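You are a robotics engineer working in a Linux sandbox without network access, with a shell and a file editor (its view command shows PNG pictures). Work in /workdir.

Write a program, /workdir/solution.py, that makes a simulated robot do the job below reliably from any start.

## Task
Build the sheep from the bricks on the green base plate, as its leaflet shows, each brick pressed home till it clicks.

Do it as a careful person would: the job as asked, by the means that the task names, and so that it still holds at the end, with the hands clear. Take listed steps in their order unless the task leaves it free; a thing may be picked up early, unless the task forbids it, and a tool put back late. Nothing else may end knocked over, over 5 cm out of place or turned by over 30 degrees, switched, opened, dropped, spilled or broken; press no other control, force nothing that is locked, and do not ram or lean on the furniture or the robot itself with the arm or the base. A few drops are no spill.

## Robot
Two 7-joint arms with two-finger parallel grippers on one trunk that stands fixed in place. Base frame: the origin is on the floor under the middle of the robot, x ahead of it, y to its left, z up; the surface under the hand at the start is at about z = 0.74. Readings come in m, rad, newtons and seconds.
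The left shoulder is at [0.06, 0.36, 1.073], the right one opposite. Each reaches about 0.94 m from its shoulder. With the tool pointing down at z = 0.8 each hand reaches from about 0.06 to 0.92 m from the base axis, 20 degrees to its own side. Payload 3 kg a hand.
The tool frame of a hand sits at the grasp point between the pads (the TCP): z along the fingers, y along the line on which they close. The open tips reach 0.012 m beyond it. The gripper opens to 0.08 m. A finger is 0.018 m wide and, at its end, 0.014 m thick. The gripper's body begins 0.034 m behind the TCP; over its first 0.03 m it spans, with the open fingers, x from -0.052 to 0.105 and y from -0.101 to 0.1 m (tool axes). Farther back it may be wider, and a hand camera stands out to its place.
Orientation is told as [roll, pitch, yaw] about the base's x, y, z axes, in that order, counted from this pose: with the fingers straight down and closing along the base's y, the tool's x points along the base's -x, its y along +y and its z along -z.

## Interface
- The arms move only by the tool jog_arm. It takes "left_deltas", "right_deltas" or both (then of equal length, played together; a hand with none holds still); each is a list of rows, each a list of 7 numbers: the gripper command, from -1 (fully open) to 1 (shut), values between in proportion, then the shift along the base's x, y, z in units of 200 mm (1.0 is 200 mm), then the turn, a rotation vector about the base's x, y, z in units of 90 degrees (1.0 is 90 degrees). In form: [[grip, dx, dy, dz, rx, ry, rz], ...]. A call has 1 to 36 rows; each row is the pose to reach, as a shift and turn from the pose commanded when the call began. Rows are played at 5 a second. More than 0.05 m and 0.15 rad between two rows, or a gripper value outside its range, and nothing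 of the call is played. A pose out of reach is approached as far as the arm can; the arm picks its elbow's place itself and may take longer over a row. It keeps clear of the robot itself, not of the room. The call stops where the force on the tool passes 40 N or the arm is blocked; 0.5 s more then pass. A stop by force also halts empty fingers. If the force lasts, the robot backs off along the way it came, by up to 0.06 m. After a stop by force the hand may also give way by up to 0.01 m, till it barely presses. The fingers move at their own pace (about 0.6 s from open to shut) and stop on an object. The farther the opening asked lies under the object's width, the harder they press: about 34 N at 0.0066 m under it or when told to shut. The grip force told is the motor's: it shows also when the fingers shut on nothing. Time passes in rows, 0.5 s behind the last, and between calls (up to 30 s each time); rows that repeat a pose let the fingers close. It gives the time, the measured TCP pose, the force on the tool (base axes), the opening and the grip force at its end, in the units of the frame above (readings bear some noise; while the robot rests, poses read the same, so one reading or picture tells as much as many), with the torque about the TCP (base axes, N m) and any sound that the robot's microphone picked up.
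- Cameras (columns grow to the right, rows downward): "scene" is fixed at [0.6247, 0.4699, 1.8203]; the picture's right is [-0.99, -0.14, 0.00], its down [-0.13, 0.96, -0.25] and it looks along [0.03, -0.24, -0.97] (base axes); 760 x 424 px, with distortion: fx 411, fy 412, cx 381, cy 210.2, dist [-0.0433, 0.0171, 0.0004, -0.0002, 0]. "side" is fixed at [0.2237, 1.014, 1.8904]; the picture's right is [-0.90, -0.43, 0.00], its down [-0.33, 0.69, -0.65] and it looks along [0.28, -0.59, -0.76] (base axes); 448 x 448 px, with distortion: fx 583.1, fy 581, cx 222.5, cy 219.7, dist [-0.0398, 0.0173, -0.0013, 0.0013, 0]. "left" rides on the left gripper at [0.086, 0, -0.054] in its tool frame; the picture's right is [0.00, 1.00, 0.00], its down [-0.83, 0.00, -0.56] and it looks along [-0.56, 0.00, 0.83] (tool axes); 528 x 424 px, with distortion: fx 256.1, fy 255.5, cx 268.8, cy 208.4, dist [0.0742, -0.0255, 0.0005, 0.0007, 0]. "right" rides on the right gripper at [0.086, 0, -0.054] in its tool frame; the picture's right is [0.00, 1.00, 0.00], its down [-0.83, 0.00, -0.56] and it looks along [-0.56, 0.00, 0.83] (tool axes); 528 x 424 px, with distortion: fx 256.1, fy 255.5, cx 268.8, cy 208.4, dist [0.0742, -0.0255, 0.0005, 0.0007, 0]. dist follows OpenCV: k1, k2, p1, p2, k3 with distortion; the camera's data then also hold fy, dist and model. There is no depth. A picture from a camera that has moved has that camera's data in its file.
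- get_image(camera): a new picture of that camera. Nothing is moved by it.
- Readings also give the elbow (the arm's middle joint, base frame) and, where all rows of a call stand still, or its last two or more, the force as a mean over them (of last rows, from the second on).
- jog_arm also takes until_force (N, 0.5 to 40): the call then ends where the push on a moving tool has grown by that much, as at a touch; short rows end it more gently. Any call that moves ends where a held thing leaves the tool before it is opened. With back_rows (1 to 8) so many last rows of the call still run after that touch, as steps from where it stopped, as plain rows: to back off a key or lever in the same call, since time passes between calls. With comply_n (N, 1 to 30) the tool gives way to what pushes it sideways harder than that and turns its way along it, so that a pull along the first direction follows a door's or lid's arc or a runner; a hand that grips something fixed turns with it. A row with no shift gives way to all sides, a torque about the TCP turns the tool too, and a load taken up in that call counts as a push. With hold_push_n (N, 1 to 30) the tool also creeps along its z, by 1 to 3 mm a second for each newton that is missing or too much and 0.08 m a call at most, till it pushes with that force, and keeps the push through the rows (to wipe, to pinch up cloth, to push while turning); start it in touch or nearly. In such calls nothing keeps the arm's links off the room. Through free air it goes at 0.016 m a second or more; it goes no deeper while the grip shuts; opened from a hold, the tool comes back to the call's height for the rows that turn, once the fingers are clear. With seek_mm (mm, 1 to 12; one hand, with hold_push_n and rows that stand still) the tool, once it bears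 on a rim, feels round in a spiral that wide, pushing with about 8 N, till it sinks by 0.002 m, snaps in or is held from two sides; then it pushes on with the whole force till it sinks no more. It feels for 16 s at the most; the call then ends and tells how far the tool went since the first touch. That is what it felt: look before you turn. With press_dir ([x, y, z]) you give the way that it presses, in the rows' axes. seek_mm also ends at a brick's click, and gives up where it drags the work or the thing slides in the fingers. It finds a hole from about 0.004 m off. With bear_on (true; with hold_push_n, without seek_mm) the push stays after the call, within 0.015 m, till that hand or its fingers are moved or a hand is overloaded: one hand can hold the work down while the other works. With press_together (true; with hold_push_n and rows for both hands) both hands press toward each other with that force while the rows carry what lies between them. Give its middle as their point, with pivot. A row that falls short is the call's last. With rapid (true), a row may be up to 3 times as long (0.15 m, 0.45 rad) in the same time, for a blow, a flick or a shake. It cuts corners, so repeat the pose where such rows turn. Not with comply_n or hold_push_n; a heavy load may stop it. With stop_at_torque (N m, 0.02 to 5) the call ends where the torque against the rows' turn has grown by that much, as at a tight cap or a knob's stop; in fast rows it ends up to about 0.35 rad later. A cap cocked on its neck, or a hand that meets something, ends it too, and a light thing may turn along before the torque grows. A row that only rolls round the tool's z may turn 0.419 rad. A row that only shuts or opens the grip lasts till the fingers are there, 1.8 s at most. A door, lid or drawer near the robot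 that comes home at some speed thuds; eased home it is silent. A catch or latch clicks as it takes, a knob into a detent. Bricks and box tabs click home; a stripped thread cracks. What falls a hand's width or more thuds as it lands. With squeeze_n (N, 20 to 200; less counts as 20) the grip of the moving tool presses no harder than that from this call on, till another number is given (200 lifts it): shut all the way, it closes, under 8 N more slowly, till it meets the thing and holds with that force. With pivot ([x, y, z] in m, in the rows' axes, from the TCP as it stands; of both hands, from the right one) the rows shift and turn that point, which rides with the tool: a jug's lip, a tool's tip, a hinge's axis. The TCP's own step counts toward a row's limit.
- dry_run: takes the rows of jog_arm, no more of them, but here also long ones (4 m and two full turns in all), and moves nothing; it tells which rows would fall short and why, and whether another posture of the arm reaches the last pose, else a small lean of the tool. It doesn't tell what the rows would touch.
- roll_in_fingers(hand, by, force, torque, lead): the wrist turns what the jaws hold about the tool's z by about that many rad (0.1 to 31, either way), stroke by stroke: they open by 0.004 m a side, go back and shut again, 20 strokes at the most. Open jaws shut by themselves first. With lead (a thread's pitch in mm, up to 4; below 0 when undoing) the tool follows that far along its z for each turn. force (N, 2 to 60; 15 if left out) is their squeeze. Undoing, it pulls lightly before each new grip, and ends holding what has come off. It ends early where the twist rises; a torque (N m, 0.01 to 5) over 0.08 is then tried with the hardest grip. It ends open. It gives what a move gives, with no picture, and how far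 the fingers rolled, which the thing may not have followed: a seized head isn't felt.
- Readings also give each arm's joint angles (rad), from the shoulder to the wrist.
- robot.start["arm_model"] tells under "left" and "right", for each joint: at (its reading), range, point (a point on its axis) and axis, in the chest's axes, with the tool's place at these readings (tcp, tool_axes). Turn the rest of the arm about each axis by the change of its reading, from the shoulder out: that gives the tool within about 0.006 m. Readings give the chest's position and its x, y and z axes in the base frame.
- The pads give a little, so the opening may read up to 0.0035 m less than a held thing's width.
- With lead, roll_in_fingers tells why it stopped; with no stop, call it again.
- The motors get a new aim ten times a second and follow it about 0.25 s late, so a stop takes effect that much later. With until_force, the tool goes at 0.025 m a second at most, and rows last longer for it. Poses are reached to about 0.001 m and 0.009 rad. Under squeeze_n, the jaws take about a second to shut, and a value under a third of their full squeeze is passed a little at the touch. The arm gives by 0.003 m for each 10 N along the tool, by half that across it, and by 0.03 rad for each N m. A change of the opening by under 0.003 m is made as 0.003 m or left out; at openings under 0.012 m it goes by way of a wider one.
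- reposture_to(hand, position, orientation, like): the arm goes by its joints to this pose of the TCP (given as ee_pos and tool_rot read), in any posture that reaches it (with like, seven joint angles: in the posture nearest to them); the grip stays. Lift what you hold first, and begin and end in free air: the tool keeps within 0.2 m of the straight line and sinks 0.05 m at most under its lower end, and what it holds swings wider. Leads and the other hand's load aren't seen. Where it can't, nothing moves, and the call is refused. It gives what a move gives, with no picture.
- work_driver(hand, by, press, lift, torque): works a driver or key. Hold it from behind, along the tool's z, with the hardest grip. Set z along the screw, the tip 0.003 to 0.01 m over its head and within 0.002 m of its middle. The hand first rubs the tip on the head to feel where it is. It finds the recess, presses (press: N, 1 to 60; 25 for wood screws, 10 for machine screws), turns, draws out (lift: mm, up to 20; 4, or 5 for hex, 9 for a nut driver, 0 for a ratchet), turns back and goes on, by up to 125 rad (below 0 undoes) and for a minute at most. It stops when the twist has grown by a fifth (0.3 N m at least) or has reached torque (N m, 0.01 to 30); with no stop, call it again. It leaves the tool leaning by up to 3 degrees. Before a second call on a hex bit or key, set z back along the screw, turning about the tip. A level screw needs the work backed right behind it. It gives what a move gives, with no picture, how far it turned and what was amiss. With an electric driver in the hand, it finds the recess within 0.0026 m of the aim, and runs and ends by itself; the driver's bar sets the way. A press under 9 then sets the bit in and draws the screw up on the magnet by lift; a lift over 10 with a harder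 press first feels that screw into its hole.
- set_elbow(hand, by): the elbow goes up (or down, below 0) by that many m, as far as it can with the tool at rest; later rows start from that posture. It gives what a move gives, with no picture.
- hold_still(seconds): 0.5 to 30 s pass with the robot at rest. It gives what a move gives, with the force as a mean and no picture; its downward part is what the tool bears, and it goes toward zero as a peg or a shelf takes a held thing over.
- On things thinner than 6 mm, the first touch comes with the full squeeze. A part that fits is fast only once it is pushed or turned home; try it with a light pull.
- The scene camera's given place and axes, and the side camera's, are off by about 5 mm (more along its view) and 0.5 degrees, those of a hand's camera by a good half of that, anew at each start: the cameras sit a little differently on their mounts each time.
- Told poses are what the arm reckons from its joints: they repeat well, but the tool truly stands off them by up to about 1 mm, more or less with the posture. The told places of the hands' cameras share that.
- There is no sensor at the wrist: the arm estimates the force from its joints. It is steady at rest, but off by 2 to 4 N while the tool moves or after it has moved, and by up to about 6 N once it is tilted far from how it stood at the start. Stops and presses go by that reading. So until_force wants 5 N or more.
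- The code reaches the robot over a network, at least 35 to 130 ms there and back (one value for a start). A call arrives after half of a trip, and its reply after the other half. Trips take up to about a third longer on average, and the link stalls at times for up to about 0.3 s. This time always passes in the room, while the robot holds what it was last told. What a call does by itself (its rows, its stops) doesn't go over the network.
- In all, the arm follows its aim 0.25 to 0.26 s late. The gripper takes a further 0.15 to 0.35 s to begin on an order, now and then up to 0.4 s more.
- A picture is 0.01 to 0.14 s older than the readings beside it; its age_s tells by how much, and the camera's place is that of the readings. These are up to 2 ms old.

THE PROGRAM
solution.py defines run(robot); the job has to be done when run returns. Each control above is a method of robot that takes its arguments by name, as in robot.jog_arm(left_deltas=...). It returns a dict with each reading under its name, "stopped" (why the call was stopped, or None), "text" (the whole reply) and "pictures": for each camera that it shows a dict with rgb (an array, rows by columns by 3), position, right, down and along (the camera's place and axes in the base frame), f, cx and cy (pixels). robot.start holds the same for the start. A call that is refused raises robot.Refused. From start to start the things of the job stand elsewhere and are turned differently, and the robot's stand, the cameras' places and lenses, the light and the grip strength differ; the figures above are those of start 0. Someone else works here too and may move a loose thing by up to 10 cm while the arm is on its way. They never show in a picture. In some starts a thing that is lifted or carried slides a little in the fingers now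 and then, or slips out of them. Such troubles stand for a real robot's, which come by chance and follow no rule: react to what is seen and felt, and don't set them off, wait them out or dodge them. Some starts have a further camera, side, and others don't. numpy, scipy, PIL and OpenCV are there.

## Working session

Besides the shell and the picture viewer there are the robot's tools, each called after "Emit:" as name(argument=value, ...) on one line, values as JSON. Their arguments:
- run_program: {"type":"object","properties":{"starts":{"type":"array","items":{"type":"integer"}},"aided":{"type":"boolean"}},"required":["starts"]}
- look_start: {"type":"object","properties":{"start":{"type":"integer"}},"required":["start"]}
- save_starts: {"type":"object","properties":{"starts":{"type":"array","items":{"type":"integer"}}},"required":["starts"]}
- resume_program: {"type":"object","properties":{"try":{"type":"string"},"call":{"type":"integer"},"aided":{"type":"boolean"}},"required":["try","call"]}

Start 0 reads:
clock: 0.0
left_ee_pos: [0.456, 0.376, 1.0534]
left_tool_rot: [0.0, 0.0, 0.0]
left_contact_force: [0.0, 0.0, 0.0]
left_ft_torque: [0.0, 0.0, 0.0]
left_opening: 0.08
left_grip_force: 0.2
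left_joint angles: [-0.08, -0.443, 0.038, 2.573, 0.019, 1.012, -0.056]
left_elbow: [-0.0009, 0.3518, 1.3939]
right_ee_pos: [0.5978, -0.0155, 0.9871]
right_tool_rot: [0.0, 0.0, 0.0]
right_contact_force: [0.0, 0.0, 0.0]
right_ft_torque: [0.0, 0.0, 0.0]
right_opening: 0.08
right_grip_force: 0.1
right_joint angles: [0.499, 0.354, 0.079, 1.813, -0.033, 0.976, 0.592]
right_elbow: [0.2211, -0.2651, 1.341]
chest position: [0.0001, 0.0001, 1.073]
chest axes: [[1.0, 0.0, 0.0], [0.0, 1.0, 0.0], [0.0, 0.0, 1.0]]
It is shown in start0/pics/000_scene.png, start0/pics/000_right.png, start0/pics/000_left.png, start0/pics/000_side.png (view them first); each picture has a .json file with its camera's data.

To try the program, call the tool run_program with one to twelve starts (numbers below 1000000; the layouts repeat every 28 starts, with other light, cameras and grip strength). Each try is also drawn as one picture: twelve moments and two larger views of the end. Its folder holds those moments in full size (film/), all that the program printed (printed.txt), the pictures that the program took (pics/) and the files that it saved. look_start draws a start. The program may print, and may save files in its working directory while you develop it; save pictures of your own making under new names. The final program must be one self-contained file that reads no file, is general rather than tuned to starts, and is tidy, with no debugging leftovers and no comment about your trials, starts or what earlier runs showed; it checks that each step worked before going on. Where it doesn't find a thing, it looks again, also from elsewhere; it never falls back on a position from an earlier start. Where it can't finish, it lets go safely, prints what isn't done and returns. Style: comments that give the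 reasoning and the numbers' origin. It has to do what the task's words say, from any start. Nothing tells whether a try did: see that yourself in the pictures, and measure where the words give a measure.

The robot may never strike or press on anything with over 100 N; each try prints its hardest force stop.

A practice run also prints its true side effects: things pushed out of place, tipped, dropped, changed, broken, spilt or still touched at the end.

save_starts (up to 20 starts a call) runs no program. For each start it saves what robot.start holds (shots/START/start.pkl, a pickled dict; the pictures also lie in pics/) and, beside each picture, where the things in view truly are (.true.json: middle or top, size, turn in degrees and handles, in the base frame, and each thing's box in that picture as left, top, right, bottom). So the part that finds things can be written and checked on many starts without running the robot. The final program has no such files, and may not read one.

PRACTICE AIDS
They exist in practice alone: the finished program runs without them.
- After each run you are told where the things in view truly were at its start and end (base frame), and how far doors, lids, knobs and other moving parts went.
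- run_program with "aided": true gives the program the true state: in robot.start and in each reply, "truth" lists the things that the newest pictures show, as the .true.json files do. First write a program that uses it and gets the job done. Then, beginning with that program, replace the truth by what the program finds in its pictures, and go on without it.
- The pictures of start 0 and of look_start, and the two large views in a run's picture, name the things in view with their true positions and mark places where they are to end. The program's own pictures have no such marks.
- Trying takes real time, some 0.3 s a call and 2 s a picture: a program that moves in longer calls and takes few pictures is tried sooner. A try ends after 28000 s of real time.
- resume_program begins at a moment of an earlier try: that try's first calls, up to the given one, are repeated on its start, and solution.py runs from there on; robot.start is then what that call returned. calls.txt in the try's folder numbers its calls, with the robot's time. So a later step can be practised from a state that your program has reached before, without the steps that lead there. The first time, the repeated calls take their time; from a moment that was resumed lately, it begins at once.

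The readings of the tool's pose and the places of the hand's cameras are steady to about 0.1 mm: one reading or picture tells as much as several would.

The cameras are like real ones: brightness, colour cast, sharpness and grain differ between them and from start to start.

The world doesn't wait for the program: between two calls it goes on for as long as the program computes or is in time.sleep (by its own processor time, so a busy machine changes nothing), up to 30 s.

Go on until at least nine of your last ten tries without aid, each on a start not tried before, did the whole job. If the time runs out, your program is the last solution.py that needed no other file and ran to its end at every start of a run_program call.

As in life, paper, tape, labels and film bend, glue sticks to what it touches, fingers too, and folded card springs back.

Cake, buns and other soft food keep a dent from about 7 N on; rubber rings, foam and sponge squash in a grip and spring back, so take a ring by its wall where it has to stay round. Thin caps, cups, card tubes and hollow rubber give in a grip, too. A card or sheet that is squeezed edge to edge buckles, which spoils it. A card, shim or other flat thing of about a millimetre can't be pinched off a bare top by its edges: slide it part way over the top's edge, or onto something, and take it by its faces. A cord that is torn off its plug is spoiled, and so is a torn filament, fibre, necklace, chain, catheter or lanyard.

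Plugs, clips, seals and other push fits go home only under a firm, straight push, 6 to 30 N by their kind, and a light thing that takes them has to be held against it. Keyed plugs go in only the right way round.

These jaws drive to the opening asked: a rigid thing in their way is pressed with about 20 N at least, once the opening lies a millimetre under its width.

```bash
cd /workdir; ls -laR . | head -50; for f in start0/pics/*.json; do echo $f; cat $f; echo; done; nproc; free -g; python3 -V; pip list 2>/dev/null
```

```text
.:
total 16
drwxr-xr-x  4 agent agent 4096 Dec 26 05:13 .
drwxr-xr-x 22 root  root  4096 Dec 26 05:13 ..
drwxr-xr-x  2 agent agent 4096 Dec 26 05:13 pics
drwxr-xr-x  3 agent agent 4096 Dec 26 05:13 start0

./pics:
total 8
drwxr-xr-x 2 agent agent 4096 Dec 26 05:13 .
drwxr-xr-x 4 agent agent 4096 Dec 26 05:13 ..

./start0:
total 12
drwxr-xr-x 3 agent agent 4096 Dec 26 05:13 .
drwxr-xr-x 4 agent agent 4096 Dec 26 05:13 ..
drwxr-xr-x 2 agent agent 4096 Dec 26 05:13 pics

./start0/pics:
total 1436
drwxr-xr-x 2 agent agent   4096 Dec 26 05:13 .
drwxr-xr-x 3 agent agent   4096 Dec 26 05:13 ..
-rw-r--r-- 1 agent agent    273 Jan  1  1970 000_left.json
-rw-r--r-- 1 agent agent 371396 Jan  1  1970 000_left.png
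-rw-r--r-- 1 agent agent    271 Jan  1  1970 000_right.json
-rw-r--r-- 1 agent agent 295118 Jan  1  1970 000_right.png
-rw-r--r-- 1 agent agent    275 Jan  1  1970 000_scene.json
-rw-r--r-- 1 agent agent 489314 Jan  1  1970 000_scene.png
-rw-r--r-- 1 agent agent    276 Jan  1  1970 000_side.json
-rw-r--r-- 1 agent agent 278645 Jan  1  1970 000_side.png
start0/pics/000_left.json
{"position": [0.3699, 0.3763, 1.1079], "right": [-0.0017, 1.0, 0.0006], "down": [0.8276, 0.0011, 0.5613], "along": [0.5613, 0.0014, -0.8276], "f": 256.1, "cx": 268.8, "cy": 208.4, "fy": 255.5, "dist": [0.0742, -0.0255, 0.0005, 0.0007, 0], "model": "radial", "age_s": 0.049}
start0/pics/000_right.json
{"position": [0.5126, -0.016, 1.0413], "right": [-0.0012, 1.0, 0.0001], "down": [0.8271, 0.0009, 0.562], "along": [0.562, 0.0007, -0.8271], "f": 256.1, "cx": 268.8, "cy": 208.4, "fy": 255.5, "dist": [0.0742, -0.0255, 0.0005, 0.0007, 0], "model": "radial", "age_s": 0.039}
start0/pics/000_scene.json
{"position": [0.6247, 0.4699, 1.8203], "right": [-0.9905, -0.1377, 0.0], "down": [-0.1335, 0.9598, -0.247], "along": [0.034, -0.2447, -0.969], "f": 411.0, "cx": 381.0, "cy": 210.2, "fy": 412.0, "dist": [-0.0433, 0.0171, 0.0004, -0.0002, 0], "model": "radial", "age_s": 0.052}
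start0/pics/000_side.json
{"position": [0.2237, 1.014, 1.8904], "right": [-0.9015, -0.4328, 0.0], "down": [-0.329, 0.6854, -0.6496], "along": [0.2812, -0.5856, -0.7602], "f": 583.1, "cx": 222.5, "cy": 219.7, "fy": 581.0, "dist": [-0.0398, 0.0173, -0.0013, 0.0013, 0], "model": "radial", "age_s": 0.072}
2
               total        used        free      shared  buff/cache   available
Mem:               3           0           3           0           0           3
Swap:              0           0           0
Python 3.13.15
```

View /workdir/start0/pics/000_scene.png

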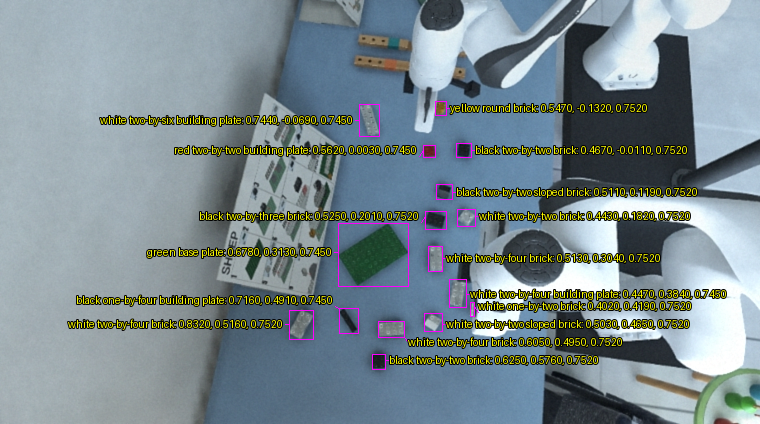

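View /workdir/start0/pics/000_right.png

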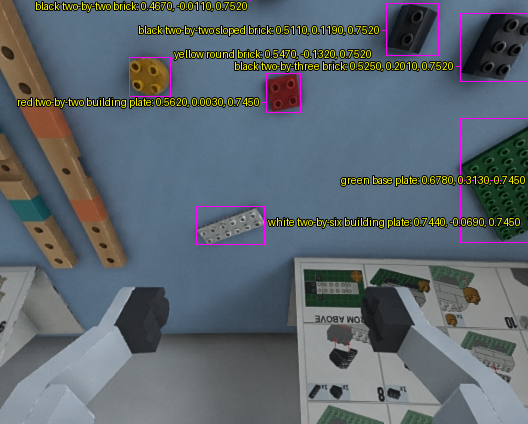

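View /workdir/start0/pics/000_left.png

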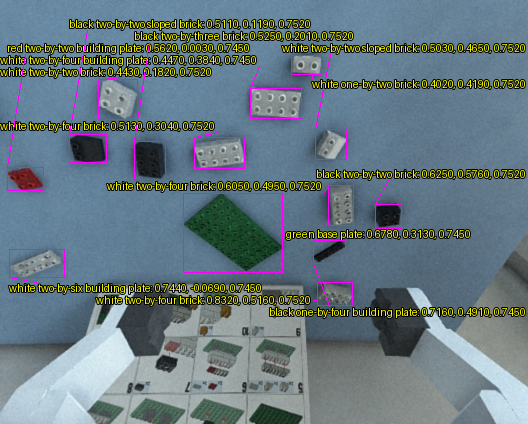

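View /workdir/start0/pics/000_side.png

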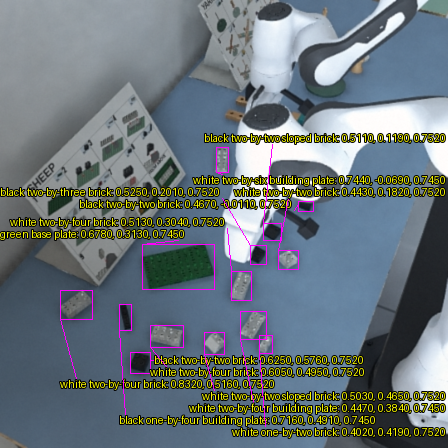

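Emit:
save_starts(starts=[0,1,2,3,4,5,6,7,8,9,10,11,12,13,14,15,16,17,18,19])

```text
shots/0: start.pkl, pics/000_scene.true.json, pics/000_right.true.json, pics/000_left.true.json, pics/000_side.true.json
shots/1: start.pkl, pics/000_scene.true.json, pics/000_right.true.json, pics/000_left.true.json, pics/000_side.true.json
shots/2: start.pkl, pics/000_scene.true.json, pics/000_right.true.json, pics/000_left.true.json, pics/000_side.true.json
shots/3: start.pkl, pics/000_scene.true.json, pics/000_right.true.json, pics/000_left.true.json, pics/000_side.true.json
shots/4: start.pkl, pics/000_scene.true.json, pics/000_right.true.json, pics/000_left.true.json, pics/000_side.true.json
shots/5: start.pkl, pics/000_scene.true.json, pics/000_right.true.json, pics/000_left.true.json, pics/000_side.true.json
shots/6: start.pkl, pics/000_scene.true.json, pics/000_right.true.json, pics/000_left.true.json, pics/000_side.true.json
shots/7: start.pkl, pics/000_scene.true.json, pics/000_right.true.json, pics/000_left.true.json, pics/000_side.true.json
shots/8: start.pkl, pics/000_scene.true.json, pics/000_right.true.json, pics/000_left.true.json, pics/000_side.true.json
shots/9: start.pkl, pics/000_scene.true.json, pics/000_right.true.json, pics/000_left.true.json, pics/000_side.true.json
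shots/10: start.pkl, pics/000_scene.true.json, pics/000_right.true.json, pics/000_left.true.json, pics/000_side.true.json
shots/11: start.pkl, pics/000_scene.true.json, pics/000_right.true.json, pics/000_left.true.json, pics/000_side.true.json
shots/12: start.pkl, pics/000_scene.true.json, pics/000_right.true.json, pics/000_left.true.json, pics/000_side.true.json
shots/13: start.pkl, pics/000_scene.true.json, pics/000_right.true.json, pics/000_left.true.json, pics/000_side.true.json
shots/14: start.pkl, pics/000_scene.true.json, pics/000_right.true.json, pics/000_left.true.json, pics/000_side.true.json
shots/15: start.pkl, pics/000_scene.true.json, pics/000_right.true.json, pics/000_left.true.json, pics/000_side.true.json
shots/16: start.pkl, pics/000_scene.true.json, pics/000_right.true.json, pics/000_left.true.json, pics/000_side.true.json
shots/17: start.pkl, pics/000_scene.true.json, pics/000_right.true.json, pics/000_left.true.json, pics/000_side.true.json
shots/18: start.pkl, pics/000_scene.true.json, pics/000_right.true.json, pics/000_left.true.json, pics/000_side.true.json
shots/19: start.pkl, pics/000_scene.true.json, pics/000_right.true.json, pics/000_left.true.json, pics/000_side.true.json
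```

Emit:
save_starts(starts=[20,21,22,23,24,25,26,27,28,29,30,31])

```text
shots/20: start.pkl, pics/000_scene.true.json, pics/000_right.true.json, pics/000_left.true.json, pics/000_side.true.json
shots/21: start.pkl, pics/000_scene.true.json, pics/000_right.true.json, pics/000_left.true.json, pics/000_side.true.json
shots/22: start.pkl, pics/000_scene.true.json, pics/000_right.true.json, pics/000_left.true.json, pics/000_side.true.json
shots/23: start.pkl, pics/000_scene.true.json, pics/000_right.true.json, pics/000_left.true.json, pics/000_side.true.json
shots/24: start.pkl, pics/000_scene.true.json, pics/000_right.true.json, pics/000_left.true.json, pics/000_side.true.json
shots/25: start.pkl, pics/000_scene.true.json, pics/000_right.true.json, pics/000_left.true.json, pics/000_side.true.json
shots/26: start.pkl, pics/000_scene.true.json, pics/000_right.true.json, pics/000_left.true.json, pics/000_side.true.json
shots/27: start.pkl, pics/000_scene.true.json, pics/000_right.true.json, pics/000_left.true.json, pics/000_side.true.json
shots/28: start.pkl, pics/000_scene.true.json, pics/000_right.true.json, pics/000_left.true.json, pics/000_side.true.json
shots/29: start.pkl, pics/000_scene.true.json, pics/000_right.true.json, pics/000_left.true.json, pics/000_side.true.json
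shots/30: start.pkl, pics/000_scene.true.json, pics/000_right.true.json, pics/000_left.true.json, pics/000_side.true.json
shots/31: start.pkl, pics/000_scene.true.json, pics/000_right.true.json, pics/000_left.true.json, pics/000_side.true.json
```

```bash
cd /workdir; ls shots/0 shots/0/pics; cat shots/0/pics/000_scene.true.json; echo; python3 -c "
import pickle
s=pickle.load(open('shots/0/start.pkl','rb'))
for k,v in s.items():
    if k=='pictures':
        for c,p in v.items(): print(c,{a:(b if a!='rgb' else b.shape) for a,b in p.items()})
    else: print(k,':',v)
"
```

```text
shots/0:
pics
start.pkl

shots/0/pics:
000_left.json
000_left.png
000_left.true.json
000_right.json
000_right.png
000_right.true.json
000_scene.json
000_scene.png
000_scene.true.json
000_side.json
000_side.png
000_side.true.json
{"time_s": 0.0, "things": [{"name": "green base plate", "centre": [0.678, 0.313, 0.745], "size": [0.16, 0.096, 0.011], "yaw": 41.0, "tilt": 0, "foot_top_z": [0.74, 0.751], "box": [338, 223, 408, 286]}, {"name": "black two-by-two brick", "centre": [0.625, 0.576, 0.752], "size": [0.032, 0.032, 0.023], "yaw": 101.0, "tilt": 0, "foot_top_z": [0.74, 0.763], "box": [372, 354, 385, 369]}, {"name": "black two-by-two brick", "centre": [0.467, -0.011, 0.752], "size": [0.032, 0.032, 0.023], "yaw": 179.0, "tilt": 0, "foot_top_z": [0.74, 0.763], "box": [456, 143, 471, 157]}, {"name": "white two-by-six building plate", "centre": [0.744, -0.069, 0.745], "size": [0.096, 0.032, 0.011], "yaw": -66.0, "tilt": 0, "foot_top_z": [0.74, 0.751], "box": [359, 104, 379, 136]}, {"name": "white two-by-four brick", "centre": [0.832, 0.516, 0.752], "size": [0.064, 0.032, 0.023], "yaw": 71.0, "tilt": 0, "foot_top_z": [0.74, 0.763], "box": [289, 310, 313, 339]}, {"name": "white two-by-four brick", "centre":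 [0.605, 0.495, 0.752], "size": [0.064, 0.032, 0.023], "yaw": 12.0, "tilt": 0, "foot_top_z": [0.74, 0.763], "box": [378, 321, 404, 337]}, {"name": "white two-by-four brick", "centre": [0.513, 0.304, 0.752], "size": [0.064, 0.032, 0.023], "yaw": 99.0, "tilt": 0, "foot_top_z": [0.74, 0.763], "box": [428, 246, 442, 271]}, {"name": "white two-by-two sloped brick", "centre": [0.503, 0.465, 0.752], "size": [0.032, 0.032, 0.023], "yaw": 66.0, "tilt": 0, "foot_top_z": [0.74, 0.763], "box": [424, 313, 442, 331]}, {"name": "white two-by-two brick", "centre": [0.443, 0.182, 0.752], "size": [0.032, 0.032, 0.023], "yaw": 150.0, "tilt": 0, "foot_top_z": [0.74, 0.763], "box": [457, 209, 475, 226]}, {"name": "white two-by-four building plate", "centre": [0.447, 0.384, 0.745], "size": [0.064, 0.032, 0.011], "yaw": 86.0, "tilt": 0, "foot_top_z": [0.74, 0.751], "box": [449, 279, 466, 307]}, {"name": "red two-by-two building plate", "centre": [0.562, 0.003, 0.745], "size": [0.032, 0.032, 0.011], "yaw": -78.0, "tilt": 0, "foot_top_z": [0.74, 0.751], "box": [423, 145, 435, 157]}, {"name": "black two-by-three brick", "centre": [0.525, 0.201, 0.752], "size": [0.048, 0.032, 0.023], "yaw": -9.0, "tilt": 0, "foot_top_z": [0.74, 0.763], "box": [425, 211, 446, 229]}, {"name": "black one-by-four building plate", "centre": [0.716, 0.491, 0.745], "size": [0.064, 0.016, 0.011], "yaw": 132.0, "tilt": 0, "foot_top_z": [0.74, 0.751], "box": [339, 308, 358, 333]}, {"name": "black two-by-two sloped brick", "centre": [0.511, 0.119, 0.752], "size": [0.032, 0.032, 0.023], "yaw": 79.0, "tilt": 0, "foot_top_z": [0.74, 0.763], "box": [436, 184, 452, 199]}, {"name": "white one-by-two brick", "centre": [0.402, 0.419, 0.752], "size": [0.032, 0.016, 0.023], "yaw": -93.0, "tilt": 0, "foot_top_z": [0.74, 0.763], "box":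 [470, 302, 474, 316]}, {"name": "yellow round brick", "centre": [0.547, -0.132, 0.752], "size": [0.032, 0.032, 0.023], "yaw": -100.0, "tilt": 0, "foot_top_z": [0.74, 0.763], "box": [435, 101, 446, 115]}]}
stopped : None
text : clock: 0.0
left_ee_pos: [0.456, 0.376, 1.0534]
left_tool_rot: [0.0, 0.0, 0.0]
left_contact_force: [0.0, 0.0, 0.0]
left_ft_torque: [0.0, 0.0, 0.0]
left_opening: 0.08
left_grip_force: 0.2
left_joint angles: [-0.08, -0.443, 0.038, 2.573, 0.019, 1.012, -0.056]
left_elbow: [-0.0009, 0.3518, 1.3939]
right_ee_pos: [0.5978, -0.0155, 0.9871]
right_tool_rot: [0.0, 0.0, 0.0]
right_contact_force: [0.0, 0.0, 0.0]
right_ft_torque: [0.0, 0.0, 0.0]
right_opening: 0.08
right_grip_force: 0.1
right_joint angles: [0.499, 0.354, 0.079, 1.813, -0.033, 0.976, 0.592]
right_elbow: [0.2211, -0.2651, 1.341]
chest position: [0.0001, 0.0001, 1.073]
chest axes: [[1.0, 0.0, 0.0], [0.0, 1.0, 0.0], [0.0, 0.0, 1.0]]
clock : 0.0
left_ee_pos : [0.456, 0.376, 1.0534]
left_tool_rot : [0.0, 0.0, 0.0]
left_contact_force : [0.0, 0.0, 0.0]
left_ft_torque : [0.0, 0.0, 0.0]
left_opening : 0.08
left_grip_force : 0.2
left_joint angles : [-0.08, -0.443, 0.038, 2.573, 0.019, 1.012, -0.056]
left_elbow : [-0.0009, 0.3518, 1.3939]
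right_ee_pos : [0.5978, -0.0155, 0.9871]
right_tool_rot : [0.0, 0.0, 0.0]
right_contact_force : [0.0, 0.0, 0.0]
right_ft_torque : [0.0, 0.0, 0.0]
right_opening : 0.08
right_grip_force : 0.1
right_joint angles : [0.499, 0.354, 0.079, 1.813, -0.033, 0.976, 0.592]
right_elbow : [0.2211, -0.2651, 1.341]
chest position : [0.0001, 0.0001, 1.073]
chest axes : [[1.0, 0.0, 0.0], [0.0, 1.0, 0.0], [0.0, 0.0, 1.0]]
scene {'position': array([0.6247, 0.4699, 1.8203]), 'right': array([-0.9905, -0.1377,  0.    ]), 'down': array([-0.1335,  0.9598, -0.247 ]), 'along': array([ 0.034 , -0.2447, -0.969 ]), 'f': 411.0, 'cx': 381.0, 'cy': 210.2, 'fy': 412.0, 'dist': array([-0.0433,  0.0171,  0.0004, -0.0002,  0.    ]), 'model': 'radial', 'age_s': 0.052, 'rgb': (424, 760, 3)}
right {'position': array([ 0.5126, -0.016 ,  1.0413]), 'right': array([-1.2e-03,  1.0e+00,  1.0e-04]), 'down': array([0.8271, 0.0009, 0.562 ]), 'along': array([ 5.620e-01,  7.000e-04, -8.271e-01]), 'f': 256.1, 'cx': 268.8, 'cy': 208.4, 'fy': 255.5, 'dist': array([ 0.0742, -0.0255,  0.0005,  0.0007,  0.    ]), 'model': 'radial', 'age_s': 0.039, 'rgb': (424, 528, 3)}
left {'position': array([0.3699, 0.3763, 1.1079]), 'right': array([-1.7e-03,  1.0e+00,  6.0e-04]), 'down': array([0.8276, 0.0011, 0.5613]), 'along': array([ 0.5613,  0.0014, -0.8276]), 'f': 256.1, 'cx': 268.8, 'cy': 208.4, 'fy': 255.5, 'dist': array([ 0.0742, -0.0255,  0.0005,  0.0007,  0.    ]), 'model': 'radial', 'age_s': 0.049, 'rgb': (424, 528, 3)}
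side {'position': array([0.2237, 1.014 , 1.8904]), 'right': array([-0.9015, -0.4328,  0.    ]), 'down': array([-0.329 ,  0.6854, -0.6496]), 'along': array([ 0.2812, -0.5856, -0.7602]), 'f': 583.1, 'cx': 222.5, 'cy': 219.7, 'fy': 581.0, 'dist': array([-0.0398,  0.0173, -0.0013,  0.0013,  0.    ]), 'model': 'radial', 'age_s': 0.072, 'rgb': (448, 448, 3)}
arm_model : {'left': {'at': [-0.08098, -0.44331, 0.03875, 2.57209, 0.0199, 1.01299, -0.0562], 'range': [[-2.86234, 2.86234], [-1.72788, 1.72788], [-2.86234, 2.86234], [0.10472, 3.03687], [-2.86234, 2.86234], [-0.57596, 3.12414], [-3.64774, 2.07694]], 'point': [[0.06, 0.36, 0.0], [0.06, 0.36, 0.0], [-0.0751, 0.349, 0.2855], [-0.0006, 0.3519, 0.3208], [0.3683, 0.3711, 0.1874], [0.3683, 0.3711, 0.1874], [0.4561, 0.3761, 0.0804]], 'axis': [[0.0, 0.0, -1.0], [-0.081, 0.9967, 0.0], [0.4275, 0.0347, -0.9033], [-0.0461, 0.9988, 0.0166], [-0.8469, -0.0479, 0.5296], [-0.0566, 0.9984, -0.0003], [0.0003, 0.0003, 1.0]], 'slides': [False, False, False, False, False, False, False], 'tcp': [0.4561, 0.376, -0.0196], 'tool_axes': [[-1.0, -0.0005, 0.0003], [-0.0005, 1.0, -0.0003], [-0.0003, -0.0003, -1.0]]}, 'right': {'at': [0.49882, 0.35395, 0.07854, 1.8127, -0.03386, 0.97651, 0.59132], 'range': [[-2.86234, 2.86234], [-1.72788, 1.72788], [-2.86234, 2.86234], [0.10472, 3.03687], [-2.86234, 2.86234], [-0.57596, 3.12414], [-3.64774, 2.07694]], 'point': [[0.06, -0.36, 0.0], [0.06, -0.36, 0.0], [0.1562, -0.3076, 0.2964], [0.2208, -0.265, 0.2679], [0.5248, -0.0643, 0.1211], [0.5248, -0.0643, 0.1211], [0.5979, -0.0153, 0.0141]], 'axis': [[0.0, 0.0, 1.0], [-0.4784, 0.8781, 0.0], [0.3044, 0.1658, 0.938], [-0.5416, 0.8402, 0.0272], [0.6879, 0.4616, -0.5601], [-0.5576, 0.8301, -0.0008], [0.0003, -0.0008, -1.0]], 'slides': [False, False, False, False,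 False, False, False], 'tcp': [0.5979, -0.0154, -0.0859], 'tool_axes': [[-1.0, -0.0002, -0.0003], [-0.0002, 1.0, -0.0008], [0.0003, -0.0008, -1.0]]}}
```

```bash
cd /workdir; cat > mont.py <<'E'
import pickle, numpy as np, cv2, sys
def load(i): return pickle.load(open(f'shots/{i}/start.pkl','rb'))
for cam,cols,sc in (('scene',3,0.85),):
  for b in range(3):
    ims=[]
    for i in range(b*12,min(32,b*12+12)):
        s=load(i); im=s['pictures'][cam]['rgb'].copy()
        cv2.putText(im,str(i),(5,25),0,0.9,(255,0,0),2)
        ims.append(cv2.resize(im,(646,360),interpolation=cv2.INTER_AREA))
    while len(ims)%cols: ims.append(np.zeros_like(ims[0]))
    m=np.vstack([np.hstack(ims[r:r+cols]) for r in range(0,len(ims),cols)])
    cv2.imwrite(f'pics/m_{cam}_{b}.png',m[:,:,::-1])
E
python3 mont.py; python3 - <<'E'
import json,pickle,collections
for i in range(32):
    th={}
    for c in ('scene','left','right','side'):
        try: t=json.load(open(f'/workdir/shots/{i}/pics/000_{c}.true.json'))['things']
        except Exception as e: continue
        for x in t: th[(x['name'],tuple(x['centre']))]=x
    s=pickle.load(open(f'/workdir/shots/{i}/start.pkl','rb'))
    cn=collections.Counter(k[0] for k in th)
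    bp=[x for x in th.values() if 'base' in x['name']][0]
    print(i,len(th),bp['centre'],bp['size'],bp['yaw'],list(s['pictures']),s['pictures']['scene']['rgb'].shape, s['pictures']['left']['rgb'].shape,s['pictures']['left']['f'])
    if i==0: c0=cn
    else: print('    +',dict(cn-c0),' -',dict(c0-cn))
E
```

```text
0 16 [0.678, 0.313, 0.745] [0.16, 0.096, 0.011] 41.0 ['scene', 'right', 'left', 'side'] (424, 760, 3) (424, 528, 3) 256.1
1 16 [0.492, 0.226, 0.745] [0.16, 0.096, 0.011] 120.0 ['scene', 'right', 'left', 'side'] (424, 760, 3) (424, 528, 3) 256.1
    + {}  - {}
2 16 [0.523, 0.299, 0.745] [0.16, 0.096, 0.011] 95.0 ['scene', 'right', 'left', 'side'] (424, 760, 3) (424, 528, 3) 256.1
    + {}  - {}
3 16 [0.563, 0.164, 0.745] [0.16, 0.096, 0.011] -85.0 ['scene', 'right', 'left', 'side'] (424, 760, 3) (424, 528, 3) 256.1
    + {}  - {}
4 16 [0.484, 0.036, 0.745] [0.16, 0.096, 0.011] 61.0 ['scene', 'right', 'left', 'side'] (424, 760, 3) (424, 528, 3) 256.1
    + {}  - {}
5 16 [0.519, 0.372, 0.745] [0.16, 0.096, 0.011] -103.0 ['scene', 'right', 'left', 'side'] (424, 760, 3) (424, 528, 3) 256.1
    + {}  - {}
6 16 [0.597, 0.359, 0.745] [0.16, 0.096, 0.011] 27.0 ['scene', 'right', 'left', 'side'] (424, 760, 3) (424, 528, 3) 256.1
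    + {}  - {}
7 16 [0.548, 0.291, 0.745] [0.16, 0.096, 0.011] 87.0 ['scene', 'right', 'left', 'side'] (424, 760, 3) (424, 528, 3) 256.1
    + {}  - {}
8 16 [0.632, 0.35, 0.745] [0.16, 0.096, 0.011] -9.0 ['scene', 'right', 'left', 'side'] (424, 760, 3) (424, 528, 3) 256.1
    + {}  - {}
9 16 [0.671, 0.177, 0.745] [0.16, 0.096, 0.011] -111.0 ['scene', 'right', 'left', 'side'] (424, 760, 3) (424, 528, 3) 256.1
    + {}  - {}
10 16 [0.438, 0.468, 0.745] [0.16, 0.096, 0.011] -119.0 ['scene', 'right', 'left', 'side'] (424, 760, 3) (424, 528, 3) 256.1
    + {}  - {}
11 16 [0.497, 0.296, 0.745] [0.16, 0.096, 0.011] 90.0 ['scene', 'right', 'left', 'side'] (424, 760, 3) (424, 528, 3) 256.1
    + {}  - {}
12 16 [0.509, 0.323, 0.745] [0.16, 0.096, 0.011] -50.0 ['scene', 'right', 'left', 'side'] (424, 760, 3) (424, 528, 3) 256.1
    + {}  - {}
13 16 [0.614, 0.33, 0.745] [0.16, 0.096, 0.011] -2.0 ['scene', 'right', 'left', 'side'] (424, 760, 3) (424, 528, 3) 256.1
    + {}  - {}
14 16 [0.521, 0.252, 0.745] [0.16, 0.096, 0.011] 104.0 ['scene', 'right', 'left', 'side'] (424, 760, 3) (424, 528, 3) 256.1
    + {}  - {}
15 16 [0.582, 0.243, 0.745] [0.16, 0.096, 0.011] 90.0 ['scene', 'right', 'left', 'side'] (424, 760, 3) (424, 528, 3) 256.1
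    + {}  - {}
16 16 [0.536, 0.222, 0.745] [0.16, 0.096, 0.011] -112.0 ['scene', 'right', 'left', 'side'] (424, 760, 3) (424, 528, 3) 256.1
    + {}  - {}
17 16 [0.517, 0.158, 0.745] [0.16, 0.096, 0.011] 177.0 ['scene', 'right', 'left', 'side'] (424, 760, 3) (424, 528, 3) 256.1
    + {}  - {}
18 16 [0.58, 0.29, 0.745] [0.16, 0.096, 0.011] -81.0 ['scene', 'right', 'left', 'side'] (424, 760, 3) (424, 528, 3) 256.1
    + {}  - {}
19 16 [0.682, 0.277, 0.745] [0.16, 0.096, 0.011] -3.0 ['scene', 'right', 'left', 'side'] (424, 760, 3) (424, 528, 3) 256.1
    + {}  - {}
20 16 [0.564, 0.218, 0.745] [0.16, 0.096, 0.011] -12.0 ['scene', 'right', 'left', 'side'] (424, 760, 3) (424, 528, 3) 256.1
    + {}  - {}
21 16 [0.636, 0.251, 0.745] [0.16, 0.096, 0.011] 86.0 ['scene', 'right', 'left', 'side'] (424, 760, 3) (424, 528, 3) 256.1
    + {}  - {}
22 16 [0.673, 0.028, 0.745] [0.16, 0.096, 0.011] 102.0 ['scene', 'right', 'left', 'side'] (424, 760, 3) (424, 528, 3) 256.1
    + {}  - {}
23 16 [0.688, 0.248, 0.745] [0.16, 0.096, 0.011] 81.0 ['scene', 'right', 'left', 'side'] (424, 760, 3) (424, 528, 3) 256.1
    + {}  - {}
24 16 [0.495, 0.328, 0.745] [0.16, 0.096, 0.011] 98.0 ['scene', 'right', 'left', 'side'] (424, 760, 3) (424, 528, 3) 256.1
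    + {}  - {}
25 16 [0.614, 0.359, 0.745] [0.16, 0.096, 0.011] 98.0 ['scene', 'right', 'left', 'side'] (424, 760, 3) (424, 528, 3) 256.1
    + {}  - {}
26 16 [0.61, 0.389, 0.745] [0.16, 0.096, 0.011] 81.0 ['scene', 'right', 'left', 'side'] (424, 760, 3) (424, 528, 3) 256.1
    + {}  - {}
27 16 [0.635, 0.454, 0.745] [0.16, 0.096, 0.011] -90.0 ['scene', 'right', 'left', 'side'] (424, 760, 3) (424, 528, 3) 256.1
    + {}  - {}
28 16 [0.678, 0.313, 0.745] [0.16, 0.096, 0.011] 41.0 ['scene', 'right', 'left', 'side'] (424, 760, 3) (424, 528, 3) 256.1
    + {}  - {}
29 16 [0.492, 0.226, 0.745] [0.16, 0.096, 0.011] 120.0 ['scene', 'right', 'left', 'side'] (424, 760, 3) (424, 528, 3) 256.1
    + {}  - {}
30 16 [0.523, 0.299, 0.745] [0.16, 0.096, 0.011] 95.0 ['scene', 'right', 'left', 'side'] (424, 760, 3) (424, 528, 3) 256.1
    + {}  - {}
31 16 [0.563, 0.164, 0.745] [0.16, 0.096, 0.011] -85.0 ['scene', 'right', 'left', 'side'] (424, 760, 3) (424, 528, 3) 256.1
    + {}  - {}
```

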